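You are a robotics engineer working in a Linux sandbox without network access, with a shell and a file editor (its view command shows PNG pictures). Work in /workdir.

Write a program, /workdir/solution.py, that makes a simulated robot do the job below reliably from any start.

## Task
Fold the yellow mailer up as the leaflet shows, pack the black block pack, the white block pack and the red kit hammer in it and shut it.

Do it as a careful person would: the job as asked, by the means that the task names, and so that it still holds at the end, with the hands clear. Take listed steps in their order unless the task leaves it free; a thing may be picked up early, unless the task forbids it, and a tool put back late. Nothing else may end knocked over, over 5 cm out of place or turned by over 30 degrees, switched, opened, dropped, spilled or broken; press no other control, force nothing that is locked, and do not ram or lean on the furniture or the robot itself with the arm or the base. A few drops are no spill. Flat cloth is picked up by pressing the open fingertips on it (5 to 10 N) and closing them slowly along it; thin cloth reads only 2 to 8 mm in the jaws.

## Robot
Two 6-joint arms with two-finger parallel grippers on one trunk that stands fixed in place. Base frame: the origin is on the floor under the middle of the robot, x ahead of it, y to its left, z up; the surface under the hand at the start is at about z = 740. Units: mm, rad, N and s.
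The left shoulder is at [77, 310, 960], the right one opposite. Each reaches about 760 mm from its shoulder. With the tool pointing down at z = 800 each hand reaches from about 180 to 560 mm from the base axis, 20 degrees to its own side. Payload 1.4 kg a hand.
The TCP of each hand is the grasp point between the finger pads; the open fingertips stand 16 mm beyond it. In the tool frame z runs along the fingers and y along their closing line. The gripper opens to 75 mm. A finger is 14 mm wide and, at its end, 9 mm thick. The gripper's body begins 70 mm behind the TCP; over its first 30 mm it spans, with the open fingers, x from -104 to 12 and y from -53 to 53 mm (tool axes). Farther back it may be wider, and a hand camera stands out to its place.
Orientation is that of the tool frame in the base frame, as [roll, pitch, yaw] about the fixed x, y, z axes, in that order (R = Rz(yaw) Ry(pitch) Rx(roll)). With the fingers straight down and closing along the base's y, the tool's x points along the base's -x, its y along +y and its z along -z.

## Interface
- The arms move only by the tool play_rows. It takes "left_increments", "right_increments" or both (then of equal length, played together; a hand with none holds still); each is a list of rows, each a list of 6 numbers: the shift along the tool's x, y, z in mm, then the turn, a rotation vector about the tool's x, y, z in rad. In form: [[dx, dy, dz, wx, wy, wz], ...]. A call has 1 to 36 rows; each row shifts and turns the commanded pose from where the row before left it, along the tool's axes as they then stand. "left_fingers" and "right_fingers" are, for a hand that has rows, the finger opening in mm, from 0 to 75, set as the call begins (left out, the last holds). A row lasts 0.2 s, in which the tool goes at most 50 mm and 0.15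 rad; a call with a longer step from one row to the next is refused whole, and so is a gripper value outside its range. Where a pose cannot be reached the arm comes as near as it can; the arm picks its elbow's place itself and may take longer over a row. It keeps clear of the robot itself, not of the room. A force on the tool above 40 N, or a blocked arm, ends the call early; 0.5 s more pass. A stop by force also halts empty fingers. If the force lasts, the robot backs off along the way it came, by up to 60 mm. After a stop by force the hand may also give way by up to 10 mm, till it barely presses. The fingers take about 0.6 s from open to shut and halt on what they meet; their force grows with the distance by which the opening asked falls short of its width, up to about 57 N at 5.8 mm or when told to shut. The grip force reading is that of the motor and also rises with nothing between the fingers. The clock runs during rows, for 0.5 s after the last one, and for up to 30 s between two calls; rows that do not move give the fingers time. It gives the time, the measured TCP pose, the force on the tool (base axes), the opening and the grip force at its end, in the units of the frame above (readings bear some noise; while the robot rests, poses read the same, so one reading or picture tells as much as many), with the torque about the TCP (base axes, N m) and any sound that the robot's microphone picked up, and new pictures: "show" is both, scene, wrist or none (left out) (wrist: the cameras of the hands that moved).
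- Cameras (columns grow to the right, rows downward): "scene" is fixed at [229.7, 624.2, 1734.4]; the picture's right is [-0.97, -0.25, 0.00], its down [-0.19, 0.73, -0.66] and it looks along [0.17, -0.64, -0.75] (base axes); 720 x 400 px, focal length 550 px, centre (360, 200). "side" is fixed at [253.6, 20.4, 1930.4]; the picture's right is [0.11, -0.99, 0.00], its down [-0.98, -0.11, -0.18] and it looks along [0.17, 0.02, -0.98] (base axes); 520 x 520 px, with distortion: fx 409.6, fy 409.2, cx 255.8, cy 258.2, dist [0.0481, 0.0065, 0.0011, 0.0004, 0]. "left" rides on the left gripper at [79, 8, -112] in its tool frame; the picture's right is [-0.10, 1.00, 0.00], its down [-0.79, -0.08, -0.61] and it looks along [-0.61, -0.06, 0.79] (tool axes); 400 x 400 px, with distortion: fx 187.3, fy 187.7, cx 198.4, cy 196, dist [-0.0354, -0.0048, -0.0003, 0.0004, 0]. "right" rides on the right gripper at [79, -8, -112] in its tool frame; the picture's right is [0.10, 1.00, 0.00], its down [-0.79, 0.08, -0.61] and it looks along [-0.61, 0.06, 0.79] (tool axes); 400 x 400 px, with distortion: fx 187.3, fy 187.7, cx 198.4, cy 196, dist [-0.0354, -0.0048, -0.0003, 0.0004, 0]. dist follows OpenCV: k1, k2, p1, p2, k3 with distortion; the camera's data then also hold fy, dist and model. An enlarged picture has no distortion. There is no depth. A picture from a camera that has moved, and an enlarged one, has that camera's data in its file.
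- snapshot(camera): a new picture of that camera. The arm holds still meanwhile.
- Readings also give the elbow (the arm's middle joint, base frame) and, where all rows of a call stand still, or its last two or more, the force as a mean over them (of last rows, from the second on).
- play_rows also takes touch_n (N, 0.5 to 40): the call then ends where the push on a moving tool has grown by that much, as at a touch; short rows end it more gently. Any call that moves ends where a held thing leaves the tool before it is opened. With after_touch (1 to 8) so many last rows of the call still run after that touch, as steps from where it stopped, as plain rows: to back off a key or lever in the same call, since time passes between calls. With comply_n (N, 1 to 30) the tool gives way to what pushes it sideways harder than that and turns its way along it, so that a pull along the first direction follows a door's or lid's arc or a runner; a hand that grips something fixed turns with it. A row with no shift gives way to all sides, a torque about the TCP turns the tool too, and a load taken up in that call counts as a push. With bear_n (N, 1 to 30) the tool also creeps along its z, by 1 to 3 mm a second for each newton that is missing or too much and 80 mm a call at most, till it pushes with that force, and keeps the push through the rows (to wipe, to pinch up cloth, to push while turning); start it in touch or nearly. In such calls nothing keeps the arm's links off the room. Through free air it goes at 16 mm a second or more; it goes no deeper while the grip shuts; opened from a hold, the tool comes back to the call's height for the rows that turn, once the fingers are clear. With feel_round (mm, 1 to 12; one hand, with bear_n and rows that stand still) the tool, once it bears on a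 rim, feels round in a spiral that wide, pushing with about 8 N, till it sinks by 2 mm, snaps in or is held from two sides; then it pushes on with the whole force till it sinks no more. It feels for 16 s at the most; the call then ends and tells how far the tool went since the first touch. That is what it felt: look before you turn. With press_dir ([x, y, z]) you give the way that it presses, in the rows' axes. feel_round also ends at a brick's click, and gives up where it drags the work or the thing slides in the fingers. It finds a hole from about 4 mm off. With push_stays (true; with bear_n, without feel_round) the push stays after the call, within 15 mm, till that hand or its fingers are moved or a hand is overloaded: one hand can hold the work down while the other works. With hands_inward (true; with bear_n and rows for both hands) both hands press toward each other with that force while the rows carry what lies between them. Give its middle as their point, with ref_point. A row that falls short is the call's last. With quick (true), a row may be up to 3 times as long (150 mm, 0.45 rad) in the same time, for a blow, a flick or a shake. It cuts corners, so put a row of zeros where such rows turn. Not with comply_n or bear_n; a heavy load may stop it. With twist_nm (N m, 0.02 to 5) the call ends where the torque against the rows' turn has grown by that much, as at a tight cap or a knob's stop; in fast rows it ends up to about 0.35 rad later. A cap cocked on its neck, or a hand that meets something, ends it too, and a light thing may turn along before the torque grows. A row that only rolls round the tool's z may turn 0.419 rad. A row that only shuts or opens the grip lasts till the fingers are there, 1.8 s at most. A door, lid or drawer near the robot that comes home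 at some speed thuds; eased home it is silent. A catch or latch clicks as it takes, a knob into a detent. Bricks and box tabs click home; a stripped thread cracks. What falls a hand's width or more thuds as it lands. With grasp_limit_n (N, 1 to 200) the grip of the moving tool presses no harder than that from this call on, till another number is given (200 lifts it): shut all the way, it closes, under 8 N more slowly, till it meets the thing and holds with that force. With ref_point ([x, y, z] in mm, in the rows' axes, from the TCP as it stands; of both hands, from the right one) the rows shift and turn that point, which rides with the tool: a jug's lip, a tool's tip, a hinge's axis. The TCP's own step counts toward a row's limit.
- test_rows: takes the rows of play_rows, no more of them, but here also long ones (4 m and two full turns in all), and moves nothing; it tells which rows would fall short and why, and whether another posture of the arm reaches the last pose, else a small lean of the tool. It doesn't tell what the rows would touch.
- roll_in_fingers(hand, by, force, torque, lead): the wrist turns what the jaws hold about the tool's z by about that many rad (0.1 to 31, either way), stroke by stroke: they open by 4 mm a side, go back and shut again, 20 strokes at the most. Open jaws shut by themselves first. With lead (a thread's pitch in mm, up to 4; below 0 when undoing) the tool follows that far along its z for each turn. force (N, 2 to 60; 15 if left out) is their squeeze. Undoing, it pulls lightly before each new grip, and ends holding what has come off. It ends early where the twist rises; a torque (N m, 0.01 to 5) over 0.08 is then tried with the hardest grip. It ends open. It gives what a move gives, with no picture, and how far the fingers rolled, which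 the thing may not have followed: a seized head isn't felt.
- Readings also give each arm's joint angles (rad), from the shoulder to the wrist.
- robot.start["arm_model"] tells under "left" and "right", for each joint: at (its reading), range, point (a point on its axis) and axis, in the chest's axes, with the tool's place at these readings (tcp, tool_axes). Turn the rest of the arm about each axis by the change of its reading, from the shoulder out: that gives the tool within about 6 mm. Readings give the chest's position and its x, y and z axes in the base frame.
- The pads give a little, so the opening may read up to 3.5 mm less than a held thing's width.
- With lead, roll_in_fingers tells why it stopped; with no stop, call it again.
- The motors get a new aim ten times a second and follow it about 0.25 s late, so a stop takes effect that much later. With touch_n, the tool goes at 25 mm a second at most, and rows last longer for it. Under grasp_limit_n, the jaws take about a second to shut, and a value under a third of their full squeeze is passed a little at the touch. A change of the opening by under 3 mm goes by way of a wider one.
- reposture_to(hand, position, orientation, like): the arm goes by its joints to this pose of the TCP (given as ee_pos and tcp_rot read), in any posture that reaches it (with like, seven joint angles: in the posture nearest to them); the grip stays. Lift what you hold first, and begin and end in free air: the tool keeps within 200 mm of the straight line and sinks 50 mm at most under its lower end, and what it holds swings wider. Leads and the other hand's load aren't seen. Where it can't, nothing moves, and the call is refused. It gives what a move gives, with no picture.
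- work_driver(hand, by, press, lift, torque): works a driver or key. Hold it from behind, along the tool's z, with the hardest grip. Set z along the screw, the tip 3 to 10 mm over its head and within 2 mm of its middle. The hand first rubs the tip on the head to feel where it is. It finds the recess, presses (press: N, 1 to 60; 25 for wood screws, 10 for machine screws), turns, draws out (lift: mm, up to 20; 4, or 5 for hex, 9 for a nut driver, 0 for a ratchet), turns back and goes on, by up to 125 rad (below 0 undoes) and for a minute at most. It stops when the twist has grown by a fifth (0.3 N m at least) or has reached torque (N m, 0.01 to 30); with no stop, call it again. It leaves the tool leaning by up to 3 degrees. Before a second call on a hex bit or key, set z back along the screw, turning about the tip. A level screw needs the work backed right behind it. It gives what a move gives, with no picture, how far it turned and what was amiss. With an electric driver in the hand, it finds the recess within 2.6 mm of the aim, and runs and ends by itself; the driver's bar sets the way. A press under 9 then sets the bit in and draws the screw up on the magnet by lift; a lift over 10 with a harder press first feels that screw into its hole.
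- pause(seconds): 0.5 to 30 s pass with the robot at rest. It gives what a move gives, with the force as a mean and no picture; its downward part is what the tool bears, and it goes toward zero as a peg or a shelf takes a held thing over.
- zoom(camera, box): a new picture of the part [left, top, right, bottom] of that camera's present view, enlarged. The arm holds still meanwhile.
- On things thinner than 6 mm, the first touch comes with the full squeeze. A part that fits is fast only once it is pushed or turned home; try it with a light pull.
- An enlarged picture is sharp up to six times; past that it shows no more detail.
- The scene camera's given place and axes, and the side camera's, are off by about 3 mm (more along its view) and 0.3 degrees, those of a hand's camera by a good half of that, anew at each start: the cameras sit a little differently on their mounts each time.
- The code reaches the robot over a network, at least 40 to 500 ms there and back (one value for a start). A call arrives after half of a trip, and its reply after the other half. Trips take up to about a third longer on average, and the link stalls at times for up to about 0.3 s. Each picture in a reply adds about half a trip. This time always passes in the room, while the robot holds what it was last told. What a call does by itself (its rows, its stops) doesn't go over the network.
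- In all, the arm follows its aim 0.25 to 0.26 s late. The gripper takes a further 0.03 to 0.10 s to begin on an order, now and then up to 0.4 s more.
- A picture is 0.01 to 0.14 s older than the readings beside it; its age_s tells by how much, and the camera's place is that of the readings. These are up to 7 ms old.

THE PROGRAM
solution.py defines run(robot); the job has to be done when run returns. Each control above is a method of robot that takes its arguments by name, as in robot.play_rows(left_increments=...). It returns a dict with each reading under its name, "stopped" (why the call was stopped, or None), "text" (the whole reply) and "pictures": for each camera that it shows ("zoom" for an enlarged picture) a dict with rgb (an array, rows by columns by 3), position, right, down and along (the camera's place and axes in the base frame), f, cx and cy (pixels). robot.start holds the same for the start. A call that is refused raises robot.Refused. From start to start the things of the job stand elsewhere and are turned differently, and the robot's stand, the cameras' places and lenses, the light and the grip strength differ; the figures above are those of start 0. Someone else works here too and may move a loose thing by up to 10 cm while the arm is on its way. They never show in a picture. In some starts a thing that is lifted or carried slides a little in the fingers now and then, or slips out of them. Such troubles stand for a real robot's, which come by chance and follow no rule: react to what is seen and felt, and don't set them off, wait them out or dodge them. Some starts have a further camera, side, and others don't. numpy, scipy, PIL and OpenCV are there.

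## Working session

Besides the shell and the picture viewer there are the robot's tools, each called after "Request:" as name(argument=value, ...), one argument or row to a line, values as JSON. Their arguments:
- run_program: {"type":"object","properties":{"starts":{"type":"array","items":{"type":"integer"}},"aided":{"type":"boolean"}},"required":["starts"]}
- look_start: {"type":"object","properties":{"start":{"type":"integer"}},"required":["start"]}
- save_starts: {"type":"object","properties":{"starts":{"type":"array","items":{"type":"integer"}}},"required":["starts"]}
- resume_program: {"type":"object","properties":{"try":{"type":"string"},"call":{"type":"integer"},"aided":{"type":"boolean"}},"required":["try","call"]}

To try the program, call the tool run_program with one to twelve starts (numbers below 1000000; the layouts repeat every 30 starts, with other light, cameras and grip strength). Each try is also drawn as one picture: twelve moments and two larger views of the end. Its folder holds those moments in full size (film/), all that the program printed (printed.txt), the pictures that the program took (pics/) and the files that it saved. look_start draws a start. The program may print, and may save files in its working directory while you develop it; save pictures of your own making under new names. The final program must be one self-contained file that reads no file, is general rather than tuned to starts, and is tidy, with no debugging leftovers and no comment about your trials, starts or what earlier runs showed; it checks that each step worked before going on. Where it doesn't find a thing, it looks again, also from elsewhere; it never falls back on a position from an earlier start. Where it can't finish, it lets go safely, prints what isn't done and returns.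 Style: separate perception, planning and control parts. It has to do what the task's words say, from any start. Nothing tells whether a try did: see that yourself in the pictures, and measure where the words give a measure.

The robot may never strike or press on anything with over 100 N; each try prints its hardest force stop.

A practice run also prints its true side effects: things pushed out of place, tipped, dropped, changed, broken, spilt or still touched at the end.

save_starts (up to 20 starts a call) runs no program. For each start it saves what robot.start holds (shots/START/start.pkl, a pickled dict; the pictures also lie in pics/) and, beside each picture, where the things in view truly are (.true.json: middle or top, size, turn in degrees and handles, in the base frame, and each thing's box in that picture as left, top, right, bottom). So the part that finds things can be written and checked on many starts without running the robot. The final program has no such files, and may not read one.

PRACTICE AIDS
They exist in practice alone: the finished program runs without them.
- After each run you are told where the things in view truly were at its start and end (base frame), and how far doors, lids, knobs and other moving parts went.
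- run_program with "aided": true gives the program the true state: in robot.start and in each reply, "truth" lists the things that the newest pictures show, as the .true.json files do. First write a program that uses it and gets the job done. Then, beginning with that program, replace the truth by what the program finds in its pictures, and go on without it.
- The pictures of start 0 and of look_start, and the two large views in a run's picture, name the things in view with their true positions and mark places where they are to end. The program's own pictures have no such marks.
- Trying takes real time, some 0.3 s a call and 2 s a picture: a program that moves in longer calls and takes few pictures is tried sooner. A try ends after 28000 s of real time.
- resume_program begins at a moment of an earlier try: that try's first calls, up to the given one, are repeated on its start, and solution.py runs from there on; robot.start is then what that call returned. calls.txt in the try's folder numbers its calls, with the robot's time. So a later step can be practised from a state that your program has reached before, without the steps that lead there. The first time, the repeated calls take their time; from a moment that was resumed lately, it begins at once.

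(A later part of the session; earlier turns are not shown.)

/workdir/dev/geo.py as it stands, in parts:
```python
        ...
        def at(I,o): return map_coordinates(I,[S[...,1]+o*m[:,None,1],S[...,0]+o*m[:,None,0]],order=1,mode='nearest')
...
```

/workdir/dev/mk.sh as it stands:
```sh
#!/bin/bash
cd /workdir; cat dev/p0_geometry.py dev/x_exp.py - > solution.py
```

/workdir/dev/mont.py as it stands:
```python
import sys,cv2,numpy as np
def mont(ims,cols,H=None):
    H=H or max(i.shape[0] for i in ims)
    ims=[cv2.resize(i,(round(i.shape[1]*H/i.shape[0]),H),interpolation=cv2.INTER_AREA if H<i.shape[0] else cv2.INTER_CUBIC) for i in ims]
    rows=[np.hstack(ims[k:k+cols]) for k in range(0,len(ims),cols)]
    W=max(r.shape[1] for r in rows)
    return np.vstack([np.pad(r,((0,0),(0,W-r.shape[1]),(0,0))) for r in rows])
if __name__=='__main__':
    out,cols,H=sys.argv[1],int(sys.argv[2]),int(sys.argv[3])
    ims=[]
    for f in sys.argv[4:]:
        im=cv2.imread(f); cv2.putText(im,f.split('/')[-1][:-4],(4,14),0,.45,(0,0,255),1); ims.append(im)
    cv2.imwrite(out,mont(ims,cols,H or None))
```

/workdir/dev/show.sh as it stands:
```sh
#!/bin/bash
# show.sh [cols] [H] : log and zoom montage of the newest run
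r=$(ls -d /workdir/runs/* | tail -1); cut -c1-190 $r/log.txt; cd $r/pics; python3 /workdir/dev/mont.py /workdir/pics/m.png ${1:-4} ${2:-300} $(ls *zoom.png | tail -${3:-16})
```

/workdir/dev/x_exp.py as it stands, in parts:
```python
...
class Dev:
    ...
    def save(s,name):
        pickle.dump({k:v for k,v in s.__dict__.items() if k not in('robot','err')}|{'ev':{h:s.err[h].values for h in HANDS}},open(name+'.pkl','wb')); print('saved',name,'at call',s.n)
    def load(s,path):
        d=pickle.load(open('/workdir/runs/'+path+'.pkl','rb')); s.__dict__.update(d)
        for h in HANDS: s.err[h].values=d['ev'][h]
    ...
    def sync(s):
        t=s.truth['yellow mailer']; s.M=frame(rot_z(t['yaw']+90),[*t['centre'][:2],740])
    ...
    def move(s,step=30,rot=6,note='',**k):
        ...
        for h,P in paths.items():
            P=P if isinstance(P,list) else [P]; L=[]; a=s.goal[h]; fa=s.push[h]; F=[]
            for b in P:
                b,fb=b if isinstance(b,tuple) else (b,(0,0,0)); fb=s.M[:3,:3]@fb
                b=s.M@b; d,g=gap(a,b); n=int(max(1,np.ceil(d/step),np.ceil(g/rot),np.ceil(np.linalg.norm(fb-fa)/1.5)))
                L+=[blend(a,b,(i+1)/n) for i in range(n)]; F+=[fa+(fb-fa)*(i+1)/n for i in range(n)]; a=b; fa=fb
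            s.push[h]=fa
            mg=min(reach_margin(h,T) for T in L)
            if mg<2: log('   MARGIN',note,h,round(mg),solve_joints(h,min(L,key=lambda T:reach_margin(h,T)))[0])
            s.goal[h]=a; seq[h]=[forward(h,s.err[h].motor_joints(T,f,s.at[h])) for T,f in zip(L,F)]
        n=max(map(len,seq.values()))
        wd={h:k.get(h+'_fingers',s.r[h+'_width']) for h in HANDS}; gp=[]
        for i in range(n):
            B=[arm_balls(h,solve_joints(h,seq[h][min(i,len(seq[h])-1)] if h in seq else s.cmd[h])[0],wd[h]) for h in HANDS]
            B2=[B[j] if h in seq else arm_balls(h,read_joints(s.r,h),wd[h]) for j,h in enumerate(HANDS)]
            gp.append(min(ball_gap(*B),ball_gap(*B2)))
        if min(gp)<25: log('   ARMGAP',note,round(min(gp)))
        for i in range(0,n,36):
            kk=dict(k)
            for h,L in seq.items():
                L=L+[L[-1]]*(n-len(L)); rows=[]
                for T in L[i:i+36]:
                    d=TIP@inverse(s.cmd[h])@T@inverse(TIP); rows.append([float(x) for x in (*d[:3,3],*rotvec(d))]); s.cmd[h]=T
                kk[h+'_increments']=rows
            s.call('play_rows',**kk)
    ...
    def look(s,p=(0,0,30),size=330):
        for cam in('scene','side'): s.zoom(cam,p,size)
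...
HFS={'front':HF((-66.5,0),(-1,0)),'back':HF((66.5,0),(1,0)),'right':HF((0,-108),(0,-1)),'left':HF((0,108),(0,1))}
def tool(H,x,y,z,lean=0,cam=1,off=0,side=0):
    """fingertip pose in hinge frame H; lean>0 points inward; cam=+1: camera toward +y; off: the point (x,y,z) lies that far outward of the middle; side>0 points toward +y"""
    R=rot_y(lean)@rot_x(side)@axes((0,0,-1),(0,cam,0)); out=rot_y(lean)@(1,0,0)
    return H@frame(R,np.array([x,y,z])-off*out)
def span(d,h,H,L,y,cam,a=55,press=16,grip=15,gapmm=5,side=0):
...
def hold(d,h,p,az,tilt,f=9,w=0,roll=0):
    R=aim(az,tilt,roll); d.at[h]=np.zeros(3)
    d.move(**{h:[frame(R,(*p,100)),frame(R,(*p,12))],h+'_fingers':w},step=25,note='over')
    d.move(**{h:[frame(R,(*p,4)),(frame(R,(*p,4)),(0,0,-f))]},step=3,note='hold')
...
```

View /workdir/pics/m.png

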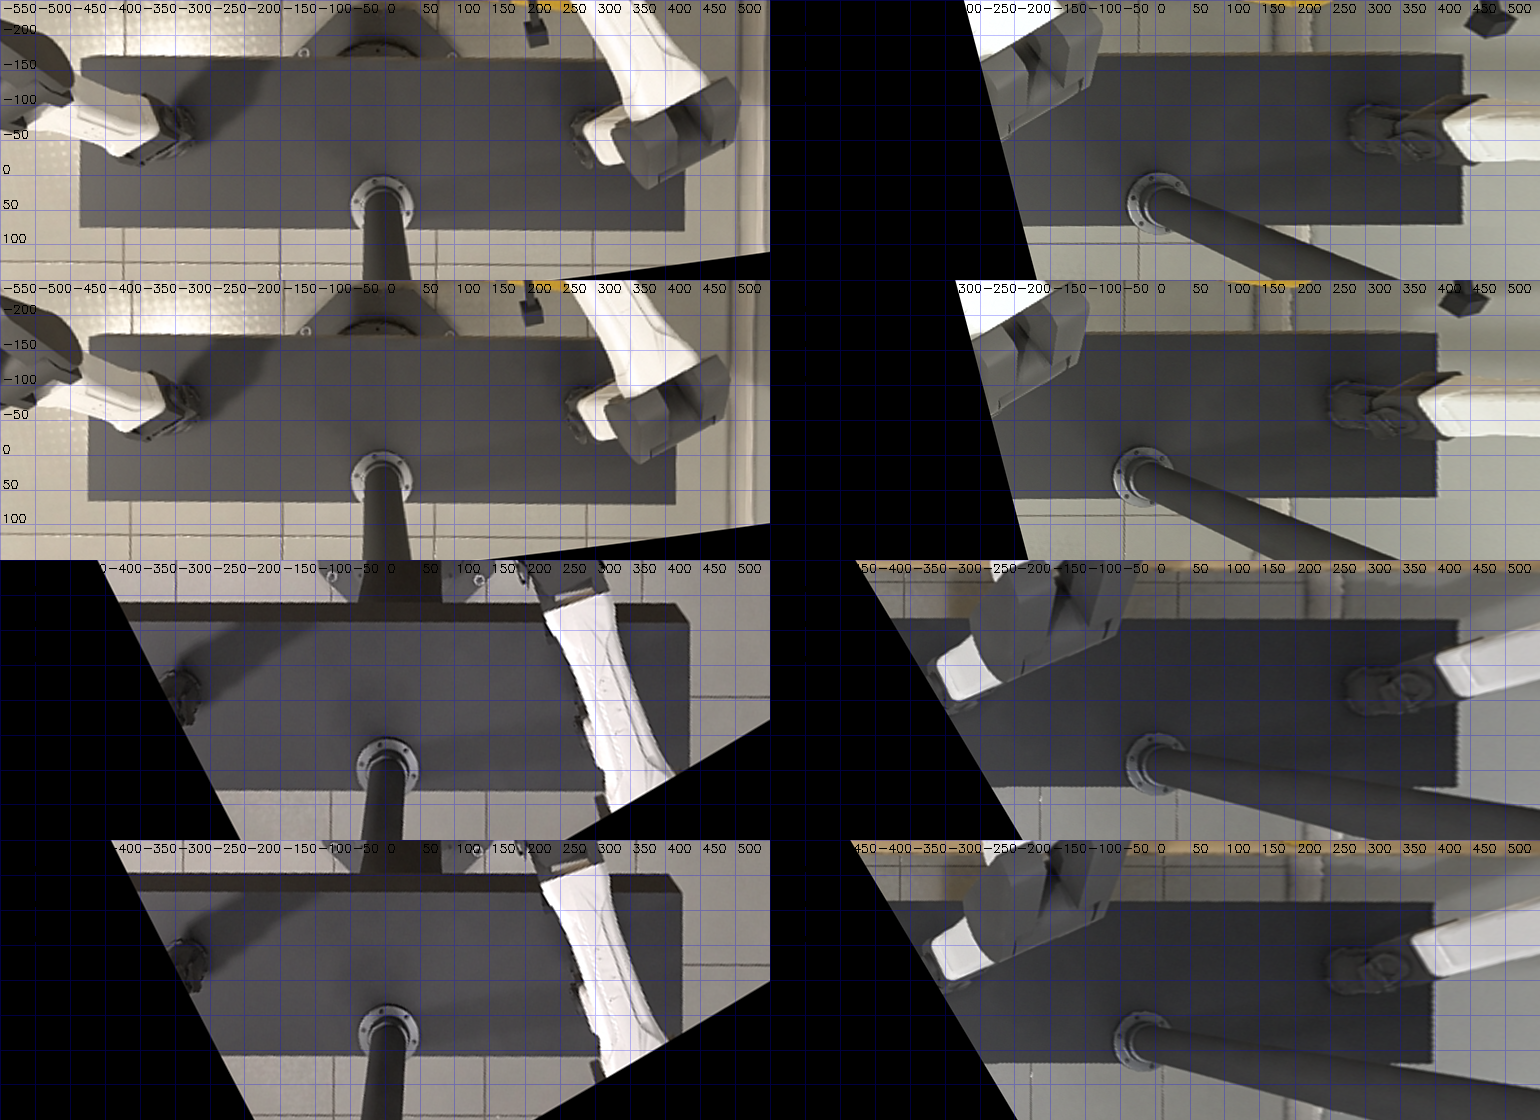

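```bash
cd /workdir
sed -i 's/if mg<2: log(/if mg<0: raise RuntimeError(("margin",note,h,mg,solve_joints(h,min(L,key=lambda T:reach_margin(h,T)))[0]))\n            if mg<2: log(/' dev/x_exp.py
sed -i 's/; cd $r\/pics;/; cd $r\/pics 2>\/dev\/null || exit;/' dev/show.sh
dev/mk.sh <<'E'
def run(robot):
    d=Dev(robot); d.load('005_start0/cal'); H=HFS['front']
    span(d,'right',H,71.2,-45,1,a=42); d.sync(); d.save('span')
    d.move(right=tool(H,80,30,100,0,1,37.5))
    hold(d,'left',(30,70),-50,45)
    d.at['right']=np.array([0,37.5,0])
    def E(a,r,lean): return tool(H,r*np.cos(np.radians(a)),20,r*np.sin(np.radians(a)),lean,1,37.5)
    d.move(right=[tool(H,76,20,8,10,1,37.5)],step=15,note='behind')
    d.move(right=[E(8,66,10),E(25,62,10),E(45,56,10)],step=8,note='45')
    d.move(right=[E(60,52,5)],step=4,note='60')
    d.move(right=[E(50,52,8)],step=4,note='50')
    d.move(right=[E(75,52,0),E(90,52,0)],step=4,note='90')
    d.move(right=[E(80,52,0)],step=4,note='80')
    d.look((-66,0,30),300)
    d.save('f90')
E
```

```text
(no output)
```

Request:
resume_program(
  try="005_start0",
  call=26,
  aided=true,
)

```text
start 0: the program ran to its end; ended at 102 s after 17 calls; force stops 0; side effects: none; picture: runs/026_start0/film.png
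truly, at the start (base frame, mm): yellow mailer middle [382.0, -214.0, 741.0], turned -98.0 degrees; black block pack middle [414.0, 159.0, 756.0], turned -121.0 degrees; yellow mailer inside top [386.0, -214.0, 743.0], turned -98.0 degrees; white block pack middle [490.0, 122.0, 756.0], turned -118.0 degrees; red kit hammer middle [605.0, 65.0, 756.0], turned -26.0 degrees; black two-by-six brick middle [374.0, 441.0, 746.0], turned -91.0 degrees; black two-by-six brick middle [324.0, 438.0, 746.0], turned 92.0 degrees; yellow two-by-two brick middle [423.0, 453.0, 746.0], turned 95.0 degrees; white base plate middle [380.0, 579.0, 742.0], turned -88.0 degrees; black two-by-four brick middle [426.0, 395.0, 746.0], turned 86.0 degrees; yellow mailer front wall middle [282.0, -200.0, 741.0], turned to 0.0 degrees (shut 90.0, open 0.0); black two-by-four brick middle [374.0, 364.0, 746.0], turned 88.0 degrees; black two-by-four brick middle [324.0, 362.0, 746.0], turned -90.0 degrees; yellow mailer left front ear middle [302.0, -66.0, 741.0], turned to -0.0 degrees (shut 90.0, open 0.0); yellow mailer left outer wall middle [403.0, -71.0, 741.0], turned to 0.0 degrees (shut 90.0, open 0.0); black two-by-four brick middle [420.0, 329.0, 746.0], turned -88.0 degrees
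truly, at the end (base frame, mm): yellow mailer middle [383.0, -214.0, 742.0], turned -98.0 degrees; black block pack middle [414.0, 159.0, 756.0], turned -121.0 degrees; yellow mailer inside top [387.0, -214.0, 743.0], turned -98.0 degrees; white block pack middle [490.0, 122.0, 756.0], turned -118.0 degrees; red kit hammer middle [605.0, 65.0, 756.0], turned -26.0 degrees; yellow mailer front wall middle [284.0, -200.0, 752.0], turned to 16.9 degrees (shut 90.0, open 0.0); yellow mailer left outer wall middle [404.0, -71.0, 742.0], turned to 0.0 degrees (shut 90.0, open 0.0); yellow mailer left wall top middle [409.0, -33.0, 742.0], turned to -0.0 degrees (shut 90.0, open 0.0); yellow mailer left front ear middle [304.0, -66.0, 751.0], turned to 0.0 degrees (shut 90.0, open 0.0); yellow mailer left inner wall middle [415.0, 5.0, 742.0], turned to -0.0 degrees (shut 90.0, open 0.0); yellow mailer right front ear middle [266.0, -333.0, 751.0], turned to 0.0 degrees (shut 90.0, open 0.0); yellow mailer left back ear middle [502.0, -94.0, 742.0], turned to 0.0 degrees (shut 90.0, open 0.0); yellow mailer right outer wall middle [363.0, -356.0, 742.0], turned to 0.0 degrees (shut 90.0, open 0.0); yellow mailer back wall middle [485.0, -228.0, 742.0], turned to -0.0 degrees (shut 90.0, open 0.0); yellow mailer right wall top middle [358.0, -395.0, 742.0], turned to -0.0 degrees (shut 90.0, open 0.0); yellow mailer right inner wall middle [352.0, -433.0, 742.0], turned to -0.0 degrees (shut 90.0, open 0.0)
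truly, parts that move: yellow mailer front wall turns from 90 (shut) to 0 (open) degrees: 0 at the start, 0 to 44.2 on the way, 16.9 at the end; yellow mailer left front ear turns from 90 (shut) to 0 (open) degrees: -0 at the start, -0 to -0 on the way, 0 at the end; yellow mailer left outer wall turns from 90 (shut) to 0 (open) degrees: 0 at the start, 0 to 0 on the way, 0 at the end; yellow mailer right inner wall turns from 90 (shut) to 0 (open) degrees: 0 at the start, 0 to 0 on the way, -0 at the end; yellow mailer right wall top turns from 90 (shut) to 0 (open) degrees: 0 at the start, 0 to 0 on the way, -0 at the end; yellow mailer right outer wall turns from 90 (shut) to 0 (open) degrees: 0 at the start, 0 to 0 on the way, 0 at the end; yellow mailer right front ear turns from 90 (shut) to 0 (open) degrees: -0 at the start, -0 to -0 on the way, 0 at the end; yellow mailer right back ear turns from 90 (shut) to 0 (open) degrees: 0 at the start, 0 to 0 on the way, 0 at the end
saved span at call 32
saved f90 at call 43
```

```bash
cd /workdir; dev/show.sh 2 300
```

```text
27 over r at [-95.   46.4  16.4] err [2.2 1.4 2.8] push [ 0.4 -0.5 -2.2] F 2 w 75.1  | [[382, -214, 741], -98, 0] 
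28 press r at [-99.1  46.1   2.6] err [-1.8  1.1 -1. ] push [ -0.2  -0.1 -15.1] F 14 w 75.1  | [[382, -214, 741], -98, 0] 
29 close r at [-97.9  46.2   2.8] err [-0.7  1.2 -0.8] push [ -0.2   0.  -15.2] F 13 w 69.5  | [[382, -214, 742], -98, 0] 
30 span r at [-64.   45.5  -0.7] err [-1.9  0.5 -3.7] push [  0.4   0.2 -13.9] F 16 w 61.2  | [[382, -214, 741], -98, 0] fw=44
31 open r at [-60.1  46.4   9.3] err [-2.9  1.4  1.3] push [ 0.4 -0.3 -0.2] F 4 w 75.2  | [[383, -214, 742], -98, 0] fw=16
32 away r at [-59.6  45.3 100.9] err [2.6 0.3 0.9] push [-0.  -0.3 -0.9] F 2 w 75.2  | [[383, -214, 742], -98, 0] fw=16
33  r at [-64.6 -29.  100.5] err [0.6 1.  0.5] push [ 0.6 -0.3 -0.7] F 2 w 75.2  | [[383, -214, 742], -98, 0] fw=16
   ARMGAP over 5
   TEXT left hand out of reach, approached as far as the arm can: row 16 (row 16: the arm would meet the other arm; short by 18.0 mm and 0.052 rad)
34 over l at [ 22.1  87.4 105.3] err [-7.9 17.4 93.3] push [ 26.4 -28.6 -40.8] F 2 w 0.0  | [[383, -214, 742], -98, 0] fw=16
   ARMGAP hold 23
35 hold l at [-23.  123.5  41.8] err [-53.   53.5  37.8] push [ 18.5 -21.4 -48.4] F 3 w 0.0  | [[383, -214, 742], -98, 0] fw=16
   ARMGAP behind 9
36 behind r at [-141.2  -18.2   11.1] err [1.3 1.8 3.1] push [ 0.8 -0.5 -5.4] F 2 w 75.2  | [[383, -214, 742], -98, 0] fw=16
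   ARMGAP 45 0
   TEXT right hand out of reach, approached as far as the arm can: row 3 (row 3: the arm would meet the other arm; short by 6.0 mm and 0.0 rad)
37 45 r at [-136.3  -20.2   10.3] err [-30.2  -0.2 -29.3] push [-4.3  1.6 41.9] F 2 w 75.2  | [[383, -214, 742], -98, 0] fw=16
   ARMGAP 60 -9
   TEXT right hand out of reach, approached as far as the arm can: row 1 (row 1: the arm would meet the other arm; short by 4.0 mm and 0.017 rad)
38 60 r at [-136.3  -20.2   10.3] err [-43.8  -0.2 -34.7] push [-8.4  1.8 52.6] F 1 w 75.2  | [[383, -214, 742], -98, 0] fw=16
   ARMGAP 50 -8
39 50 r at [-141.1  -20.2    4.1] err [-41.2  -0.2 -35.8] push [-11.    2.2  57.7] F 2 w 75.2  | [[383, -214, 742], -98, 0] fw=16
   ARMGAP 90 -14
   TEXT right hand out of reach, approached as far as the arm can: row 3 (row 3: the arm would meet the other arm; short by 4.0 mm and 0.017 rad)
40 90 r at [-133.5  -18.7    8.6] err [-67.    1.3 -43.4] push [-14.9   1.2  68. ] F 1 w 75.2  | [[383, -214, 742], -98, 0] fw=16
   ARMGAP 80 -12
41 80 r at [-141.   -20.6    6.4] err [-65.5  -0.6 -44.8] push [-14.2   2.1  72.5] F 2 w 75.2  | [[383, -214, 742], -98, 0] fw=16
```

```bash
cd /workdir
sed -i "s/if min(gp)<25: log('   ARMGAP',note,round(min(gp)))/if min(gp)<12: raise RuntimeError(('armgap',note,min(gp)))\n        if min(gp)<25: log('   ARMGAP',note,round(min(gp)))/" dev/x_exp.py
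dev/mk.sh <<'E'
def run(robot):
    d=Dev(robot); d.load('026_start0/span'); H=HFS['front']
    d.move(right=tool(H,80,30,100,0,1,37.5))
    hold(d,'left',(10,200),-55,35,f=10,w=75)
    d.at['right']=np.array([0,37.5,0])
    def E(a,r,lean): return tool(H,r*np.cos(np.radians(a)),20,r*np.sin(np.radians(a)),lean,1,37.5)
    d.move(right=[tool(H,76,20,60,10,1,37.5),tool(H,76,20,8,10,1,37.5)],step=15,note='behind')
    d.move(right=[E(8,66,10),E(25,62,10),E(45,56,10)],step=8,note='45')
    d.move(right=[E(60,52,5)],step=4,note='60')
    d.move(right=[E(50,52,8)],step=4,note='50')
    d.move(right=[E(75,52,0),E(90,52,0)],step=4,note='90')
    d.move(right=[E(80,52,0)],step=4,note='80')
    d.look((-66,0,30),300)
    d.save('f90')
    d.move(right=[E(120,52,-5)],step=4,note='120')
    d.move(right=[E(110,52,-5)],step=4,note='110')
    d.move(right=[E(135,55,-5),E(160,55,0)],step=4,note='160')
    d.move(right=[E(150,55,0)],step=4,note='150')
    d.move(right=[E(175,55,0)],step=4,note='175')
    d.move(right=[(E(175,55,0),(0,0,-5))],step=4,note='press')
    d.look((-66,0,30),300)
    d.move(right=[E(175,55,0),E(150,55,0),E(120,52,0),E(90,52,0),E(60,60,0)],step=8,note='back')
    d.move(right=[E(80,140,0)],note='up')
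    d.save('front')
E
```

```text
(no output)
```

Request:
resume_program(
  try="026_start0",
  call=32,
  aided=true,
)

```text
start 0: the program ran to its end; ended at 122 s after 21 calls; force stops 0; side effects: kitbox left inner is still touched; picture: runs/027_start0/film.png
truly, at the start (base frame, mm): yellow mailer middle [382.0, -214.0, 741.0], turned -98.0 degrees; black block pack middle [414.0, 159.0, 756.0], turned -121.0 degrees; yellow mailer inside top [386.0, -214.0, 743.0], turned -98.0 degrees; white block pack middle [490.0, 122.0, 756.0], turned -118.0 degrees; red kit hammer middle [605.0, 65.0, 756.0], turned -26.0 degrees; black two-by-six brick middle [374.0, 441.0, 746.0], turned -91.0 degrees; black two-by-six brick middle [324.0, 438.0, 746.0], turned 92.0 degrees; yellow two-by-two brick middle [423.0, 453.0, 746.0], turned 95.0 degrees; white base plate middle [380.0, 579.0, 742.0], turned -88.0 degrees; black two-by-four brick middle [426.0, 395.0, 746.0], turned 86.0 degrees; yellow mailer front wall middle [282.0, -200.0, 741.0], turned to 0.0 degrees (shut 90.0, open 0.0); black two-by-four brick middle [374.0, 364.0, 746.0], turned 88.0 degrees; black two-by-four brick middle [324.0, 362.0, 746.0], turned -90.0 degrees; yellow mailer left front ear middle [302.0, -66.0, 741.0], turned to -0.0 degrees (shut 90.0, open 0.0); yellow mailer left outer wall middle [403.0, -71.0, 741.0], turned to 0.0 degrees (shut 90.0, open 0.0); black two-by-four brick middle [420.0, 329.0, 746.0], turned -88.0 degrees
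truly, at the end (base frame, mm): yellow mailer middle [435.0, -215.0, 742.0], turned -85.0 degrees; black block pack middle [414.0, 159.0, 756.0], turned -121.0 degrees; yellow mailer inside top [439.0, -215.0, 743.0], turned -85.0 degrees; white block pack middle [490.0, 122.0, 756.0], turned -118.0 degrees; red kit hammer middle [605.0, 65.0, 756.0], turned -26.0 degrees; yellow mailer left inner wall middle [416.0, 5.0, 741.0], turned to 0.3 degrees (shut 90.0, open 0.0); yellow mailer left wall top middle [420.0, -33.0, 741.0], turned to -0.3 degrees (shut 90.0, open 0.0); yellow mailer left outer wall middle [423.0, -72.0, 742.0], turned to -0.0 degrees (shut 90.0, open 0.0); yellow mailer left back ear middle [524.0, -72.0, 742.0], turned to 1.3 degrees (shut 90.0, open 0.0); yellow mailer left front ear middle [324.0, -89.0, 749.0], turned to 0.0 degrees (shut 90.0, open 0.0); yellow mailer front wall middle [335.0, -224.0, 749.0], turned to 12.9 degrees (shut 90.0, open 0.0); order board middle [526.0, 104.0, 744.0], turned -116.0 degrees; yellow mailer right front ear middle [348.0, -358.0, 749.0], turned to -0.1 degrees (shut 90.0, open 0.0); yellow mailer left lid wing middle [627.0, -74.0, 742.0], turned to 1.4 degrees (shut 90.0, open 0.0); yellow mailer back wall middle [537.0, -206.0, 742.0], turned to -0.0 degrees (shut 90.0, open 0.0); yellow mailer right outer wall middle [448.0, -358.0, 742.0], turned to 0.2 degrees (shut 90.0, open 0.0)
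truly, parts that move: yellow mailer front wall turns from 90 (shut) to 0 (open) degrees: 0 at the start, 0 to 44.1 on the way, 12.9 at the end; yellow mailer left front ear turns from 90 (shut) to 0 (open) degrees: -0 at the start, -0 to -0 on the way, 0 at the end; yellow mailer left outer wall turns from 90 (shut) to 0 (open) degrees: 0 at the start, -0.1 to 2.5 on the way, -0 at the end; yellow mailer right inner wall turns from 90 (shut) to 0 (open) degrees: 0 at the start, 0 to 0 on the way, -0 at the end; yellow mailer right wall top turns from 90 (shut) to 0 (open) degrees: 0 at the start, -0.3 to 0 on the way, -0.3 at the end; yellow mailer right outer wall turns from 90 (shut) to 0 (open) degrees: 0 at the start, 0 to 0.3 on the way, 0.2 at the end; yellow mailer right front ear turns from 90 (shut) to 0 (open) degrees: -0 at the start, -0.1 to -0 on the way, -0.1 at the end; yellow mailer right back ear turns from 90 (shut) to 0 (open) degrees: 0 at the start, 0 to 0 on the way, 0 at the end
saved f90 at call 43
saved front at call 53
```

```bash
cd /workdir; dev/show.sh 2 300
```

```text
33  r at [-63.8 -27.6 101.8] err [1.4 2.4 1.8] push [ 0.9 -0.6 -1.8] F 2 w 75.1  | [[384, -214, 742], -98, 0] fw=16
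34 over l at [ 10.  198.6  13.4] err [-0.  -1.4  1.4] push [ 0.  -0.4 -0.5] F 1 w 75.0  | [[384, -214, 742], -98, 0] fw=16
35 hold l at [  7.  202.9  -0.6] err [-3.   2.9 -4.6] push [-0.5 -0.1 -8.7] F 9 w 75.0  | [[384, -214, 741], -98, 0] fw=16
36 behind r at [-141.5  -16.3    9.2] err [1.  3.7 1.2] push [ 0.2 -0.4 -2.3] F 3 w 75.1  | [[384, -214, 741], -98, 0] fw=16
37 45 r at [-122.   -24.7   36.5] err [-15.9  -4.7  -3.1] push [1.7 0.1 2.1] F 3 w 75.1  | [[390, -215, 753], -97, 4] liw=1 lwt=2 fw=26
38 60 r at [-112.5  -28.7   44.5] err [-20.   -8.7  -0.5] push [2.1 0.5 0.6] F 3 w 75.1  | [[399, -217, 760], -94, 6] liw=2 fw=28 lwt=2
39 50 r at [-112.5  -29.    39.1] err [-12.6  -9.   -0.7] push [ 1.7  0.7 -0.1] F 1 w 75.1  | [[400, -217, 755], -94, 5] liw=2 fw=27 lwt=1
40 90 r at [-92.6 -33.3  54. ] err [-26.1 -13.3   2. ] push [2.7 1.4 0.3] F 3 w 75.1  | [[418, -217, 767], -90, 9] liw=3 fw=29 lwt=3 low=2 lbe=1
41 80 r at [-93.2 -31.6  51.5] err [-17.7 -11.6   0.2] push [2.2 1.4 0.6] F 1 w 75.1  | [[419, -217, 764], -90, 8] liw=3 fw=29 lwt=2 low=2 lbe=1
44 120 r at [-40.3 -21.1  46.5] err [ 0.2 -1.1  1.5] push [-0.2  0.2 -0.8] F 4 w 75.1  | [[436, -215, 742], -85, 0] fw=17 lbe=1
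45 110 r at [-46.5 -20.8  48.6] err [ 2.2 -0.8 -0.3] push [ 0.   0.2 -0.2] F 2 w 75.1  | [[436, -215, 742], -85, 0] fw=17 lbe=1
46 160 r at [-13.9 -18.6  21.6] err [0.9 1.4 2.8] push [ 0.1 -0.6 -1.7] F 1 w 75.1  | [[436, -215, 742], -85, 0] fw=17 lbe=1
47 150 r at [-18.7 -19.3  25.1] err [ 0.2  0.7 -2.4] push [ 0.1 -0.   1.3] F 1 w 75.1  | [[436, -215, 742], -85, 0] fw=17 lbe=1
48 175 r at [-14.8 -19.    7.8] err [-3.1  1.   3. ] push [ 0.2 -0.4 -1.7] F 2 w 75.1  | [[436, -215, 742], -85, 0] fw=16 lbe=1
49 press r at [-15.5 -19.4   5.5] err [-3.8  0.6  0.7] push [ 0.5 -0.2 -5.6] F 5 w 75.1  | [[436, -215, 742], -85, 0] fw=12 lbe=1
52 back r at [-97.3 -21.   53.2] err [-0.8 -1.   1.3] push [ 0.3 -0.2 -1.1] F 2 w 75.1  | [[435, -215, 742], -85, 0] fw=12 lbe=1 llw=1
53 up r at [-91.8 -18.4 135.3] err [-1.   1.6 -2.6] push [ 0.3 -0.2  1.8] F 4 w 75.1  | [[435, -215, 742], -85, 0] lbe=1 fw=12 llw=1
```

```bash
cd /workdir; ls; ls dev; ls runs | tail -5; wc -l dev/*.py
```

```text
dev
pics
runs
shots
solution.py
start0
__pycache__
base0.py
calib1.pkl
calib1.py
calib2.py
calib3.py
cam.py
geo.py
mk.sh
mont.py
p0_geometry.py
show.sh
x_exp.py
023_start0
024_start0
025_start0
026_start0
027_start0
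   26 dev/base0.py
   32 dev/calib1.py
   24 dev/calib2.py
   23 dev/calib3.py
   23 dev/cam.py
   74 dev/geo.py
   13 dev/mont.py
  224 dev/p0_geometry.py
  126 dev/x_exp.py
  565 total
```

```bash
cd /workdir; cat dev/p0_geometry.py
```

```text
import cv2
import numpy as np
from scipy.ndimage import map_coordinates
from scipy.optimize import least_squares
from scipy.spatial.transform import Rotation

# ---------------------------------------------------------------- geometry

HANDS = ("left", "right")
SIGN = {"left": 1, "right": -1}
DOWN = np.diag([-1.0, 1.0, -1.0])
UP = np.array([0.0, 0.0, 1.0])


def unit(v):
    v = np.asarray(v, float)
    return v / np.linalg.norm(v)


def turn(axis, degrees):
    """Rotation matrix about an axis."""
    return cv2.Rodrigues(unit(axis) * np.radians(degrees))[0]


def rot_x(degrees):
    return turn((1, 0, 0), degrees)


def rot_y(degrees):
    return turn((0, 1, 0), degrees)


def rot_z(degrees):
    return turn((0, 0, 1), degrees)


def rotvec(matrix):
    return Rotation.from_matrix(matrix[:3, :3]).as_rotvec()


def frame(rotation=np.eye(3), origin=(0, 0, 0)):
    pose = np.eye(4)
    pose[:3, :3] = rotation
    pose[:3, 3] = origin
    return pose


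def inverse(pose):
    return frame(pose[:3, :3].T, -pose[:3, :3].T @ pose[:3, 3])


def apply(pose, points):
    return np.asarray(points, float) @ pose[:3, :3].T + pose[:3, 3]


def hinge(point, axis, degrees):
    """Rigid turn about a line."""
    rotation = turn(axis, degrees)
    return frame(rotation, np.asarray(point, float) - rotation @ point)


def nudge(values):
    """Small pose change from a shift (mm) and a rotation vector (degrees)."""
    return frame(cv2.Rodrigues(np.radians(np.array(values[3:6], float)))[0], values[:3])


def blend(a, b, share):
    step = cv2.Rodrigues(rotvec(a[:3, :3].T @ b[:3, :3]) * share)[0]
    return frame(a[:3, :3] @ step, a[:3, 3] + share * (b[:3, 3] - a[:3, 3]))


def gap(a, b):
    """Distance (mm) and angle (degrees) between two poses."""
    cosine = (np.trace(a[:3, :3].T @ b[:3, :3]) - 1) / 2
    return np.linalg.norm(a[:3, 3] - b[:3, 3]), np.degrees(np.arccos(np.clip(cosine, -1, 1)))


def heading(pose):
    return np.degrees(np.arctan2(pose[1, 0], pose[0, 0]))


def wrap(degrees):
    return (degrees + 180) % 360 - 180


# ---------------------------------------------------------------- arm model

JOINT_POINTS = np.array([[60, 0, -41], [80, 0, 0], [80, 0, 264], [325, 0, 324], [364.5, 0, 250], [325, 0, 214.7]])
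JOINT_AXES = np.array([[0, 0, 1], [0, 1, 0], [0, 1, 0], [0, 1, 0], [1, 0, 0], [0, 0, 1]], float)
JOINT_LOW = np.array([-148, -88, -88, -178, -88, -118.0])
JOINT_HIGH = np.array([148, 118, 85, -2, 88, 118.0])
JOINT_STIFFNESS = np.array([80, 80, 80, 10, 10, 10.0])
TIP = frame(origin=(0, 0, 16))
TIP_AT_REST = frame(DOWN, (281, 0, 83.7)) @ TIP


def read_joints(reply, hand):
    """Joint angles in degrees, counted alike for both arms from the model's rest posture."""
    angles = np.degrees(reply[hand + "_joint angles"])[[0, 1, 3, 4, 5, 6]] - [0, 0, 90, 90, 90, 0]
    return angles * [-SIGN[hand], 1, 1, 1, SIGN[hand], SIGN[hand]]


def read_tip(reply, hand):
    """Pose of the fingertips' middle as the motors give it."""
    rotation = Rotation.from_euler("xyz", reply[hand + "_tcp_rot"]).as_matrix()
    return frame(rotation, reply[hand + "_ee_pos"]) @ TIP


def link_frames(hand, joints):
    pose, frames = frame(origin=(0, 300 * SIGN[hand], 960)), []
    for point, axis, angle in zip(JOINT_POINTS, JOINT_AXES, joints):
        pose = pose @ hinge(point, axis, angle)
        frames.append(pose)
    return frames


def forward(hand, joints):
    return link_frames(hand, joints)[-1] @ TIP_AT_REST


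def lever_arms(hand, joints, at=(0, 0, 0)):
    """Jacobian (m per rad) of a point given in the fingertips' frame."""
    frames = link_frames(hand, joints)
    point = apply(frames[-1] @ TIP_AT_REST, at)
    columns = [np.cross(f[:3, :3] @ axis, point - apply(f, p)) for f, p, axis in zip(frames, JOINT_POINTS, JOINT_AXES)]
    return np.array(columns).T / 1000


def solve_joints(hand, tip):
    """Closed-form joint angles for a fingertip pose, and by how many mm the arm has reach to spare."""
    wrist = apply(tip, (-44, 0, -182.3)) - (60, 300 * SIGN[hand], 960)
    base = np.degrees(np.arctan2(wrist[1], wrist[0]))
    r = rot_z(-base) @ tip[:3, :3] @ DOWN
    pitch = np.arctan2(r[0, 2], r[2, 2])
    yaw = -np.arcsin(np.clip(r[1, 2], -1, 1))
    roll = np.arctan2(r[1, 0], r[1, 1])
    out = np.hypot(wrist[0], wrist[1]) - 20 + 74 * np.sin(pitch)
    up = wrist[2] + 74 * np.cos(pitch)
    upper, lower, span = 264.0, np.hypot(245, 60), np.hypot(out, up)
    bend = np.arccos(np.clip((span ** 2 - upper ** 2 - lower ** 2) / (2 * upper * lower), -1, 1))
    shoulder = np.arctan2(out, up) - np.arctan2(lower * np.sin(bend), upper + lower * np.cos(bend))
    elbow = bend - np.arctan2(245, 60)
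    joints = np.degrees([np.radians(base), shoulder, elbow, pitch - shoulder - elbow, yaw, roll])
    return joints, upper + lower - span


def reach_margin(hand, tip):
    """Room left to the nearest joint limit (degrees) or to the stretched arm (mm)."""
    joints, spare = solve_joints(hand, tip)
    return min(spare, np.min(joints - JOINT_LOW), np.min(JOINT_HIGH - joints))


class ArmErrors:
    """Where the fingertips truly are for given motor angles: joint offsets and a shift of the base."""

    def __init__(self, hand):
        self.hand = hand
        self.values = np.zeros(15)

    def true_tip(self, joints, values=None):
        values = self.values if values is None else values
        return frame(origin=values[6:9]) @ forward(self.hand, joints + values[:6])

    def true_camera(self, joints, mount, values=None):
        values = self.values if values is None else values
        return self.true_tip(joints, values) @ nudge(values[9:15]) @ mount

    def motor_joints(self, tip, push=None, at=(0, 0, 0)):
        """The joint angles to command so that the fingertips truly come to `tip` and push with `push` (N)."""
        joints, _ = solve_joints(self.hand, frame(origin=-self.values[6:9]) @ tip)
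        if push is not None:
            joints = joints + np.degrees(lever_arms(self.hand, joints, at).T @ push / JOINT_STIFFNESS)
        return joints - self.values[:6]

    def fit(self, views):
        """views: (joints, camera mount on the hand, camera pose measured against the blank)."""
        prior = np.r_[np.full(6, 2.5), np.full(3, 10.0), np.full(3, 1.2), np.full(3, 0.2)]

        def residuals(values):
            rows = []
            for joints, mount, seen in views:
                error = inverse(self.true_camera(joints, mount, values) @ inverse(mount)) @ seen @ inverse(mount)
                rows += [*error[:3, 3], *(4 * np.degrees(rotvec(error)))]
            return np.r_[rows, values / prior]

        fit = least_squares(residuals, self.values, loss="soft_l1", f_scale=2.0)
        self.values = fit.x
        return np.linalg.norm(fit.fun[:-15].reshape(-1, 6)[:, :3], axis=1)


def _chain(a, b, count, radius):
    return [(*p, radius) for p in np.linspace(a, b, count)]


ARM_BALLS = {
    1: np.array(_chain((80, 0, 40), (80, 0, 264), 5, 45)),
    2: np.array(_chain((110, 0, 315), (325, 0, 324), 7, 40)),
    3: np.array(_chain((365, 0, 250), (405, 0, 250), 2, 36) + [(365, 0, 295, 34)]),
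}
BODY_BALLS = np.array(
    _chain((-44, 0, -112), (-44, 0, -190), 4, 32)
    + [(x, y, -85, 16) for x in (-88, -60, -32, -4) for y in (-32, 0, 32)]
    + _chain((10, 0, -135), (65, 0, -135), 4, 9) + [(88, 0, -134, 19), (-86, 0, -108, 20)])
FINGER_BALLS = np.array(
    [(-3, 4, -2, 4.5), (3, 4, -2, 4.5), (-13, 5, -13, 5), (2, 5, -13, 5), (-23, 6, -24, 6), (-10, 6, -24, 6),
     (2, 6, -24, 6), (-35, 9, -39, 9), (-17, 9, -39, 9), (0, 9, -39, 9), (-52, 12, -59, 12), (-28, 12, -58, 12),
     (-2, 12, -58, 12), (-72, 13, -71, 12), (-90, 13, -75, 12), (-45, 14, -76, 14), (-4, 14, -76, 14)], float)


def hand_balls(opening):
    """Spheres (x, y, z, radius) that cover a gripper, in the fingertips' frame."""
    finger = FINGER_BALLS + (0, opening / 2, 0, 0)
    return np.vstack([finger, finger * (1, -1, 1, 1), BODY_BALLS])


def arm_balls(hand, joints, opening):
    frames = link_frames(hand, joints)
    parts = [(frames[-1] @ TIP_AT_REST, hand_balls(opening))] + [(frames[i], b) for i, b in ARM_BALLS.items()]
    return np.vstack([np.c_[apply(pose, balls[:, :3]), balls[:, 3]] for pose, balls in parts])


def ball_gap(a, b):
    return (np.linalg.norm(a[:, None, :3] - b[None, :, :3], axis=2) - a[:, None, 3] - b[None, :, 3]).min()
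```

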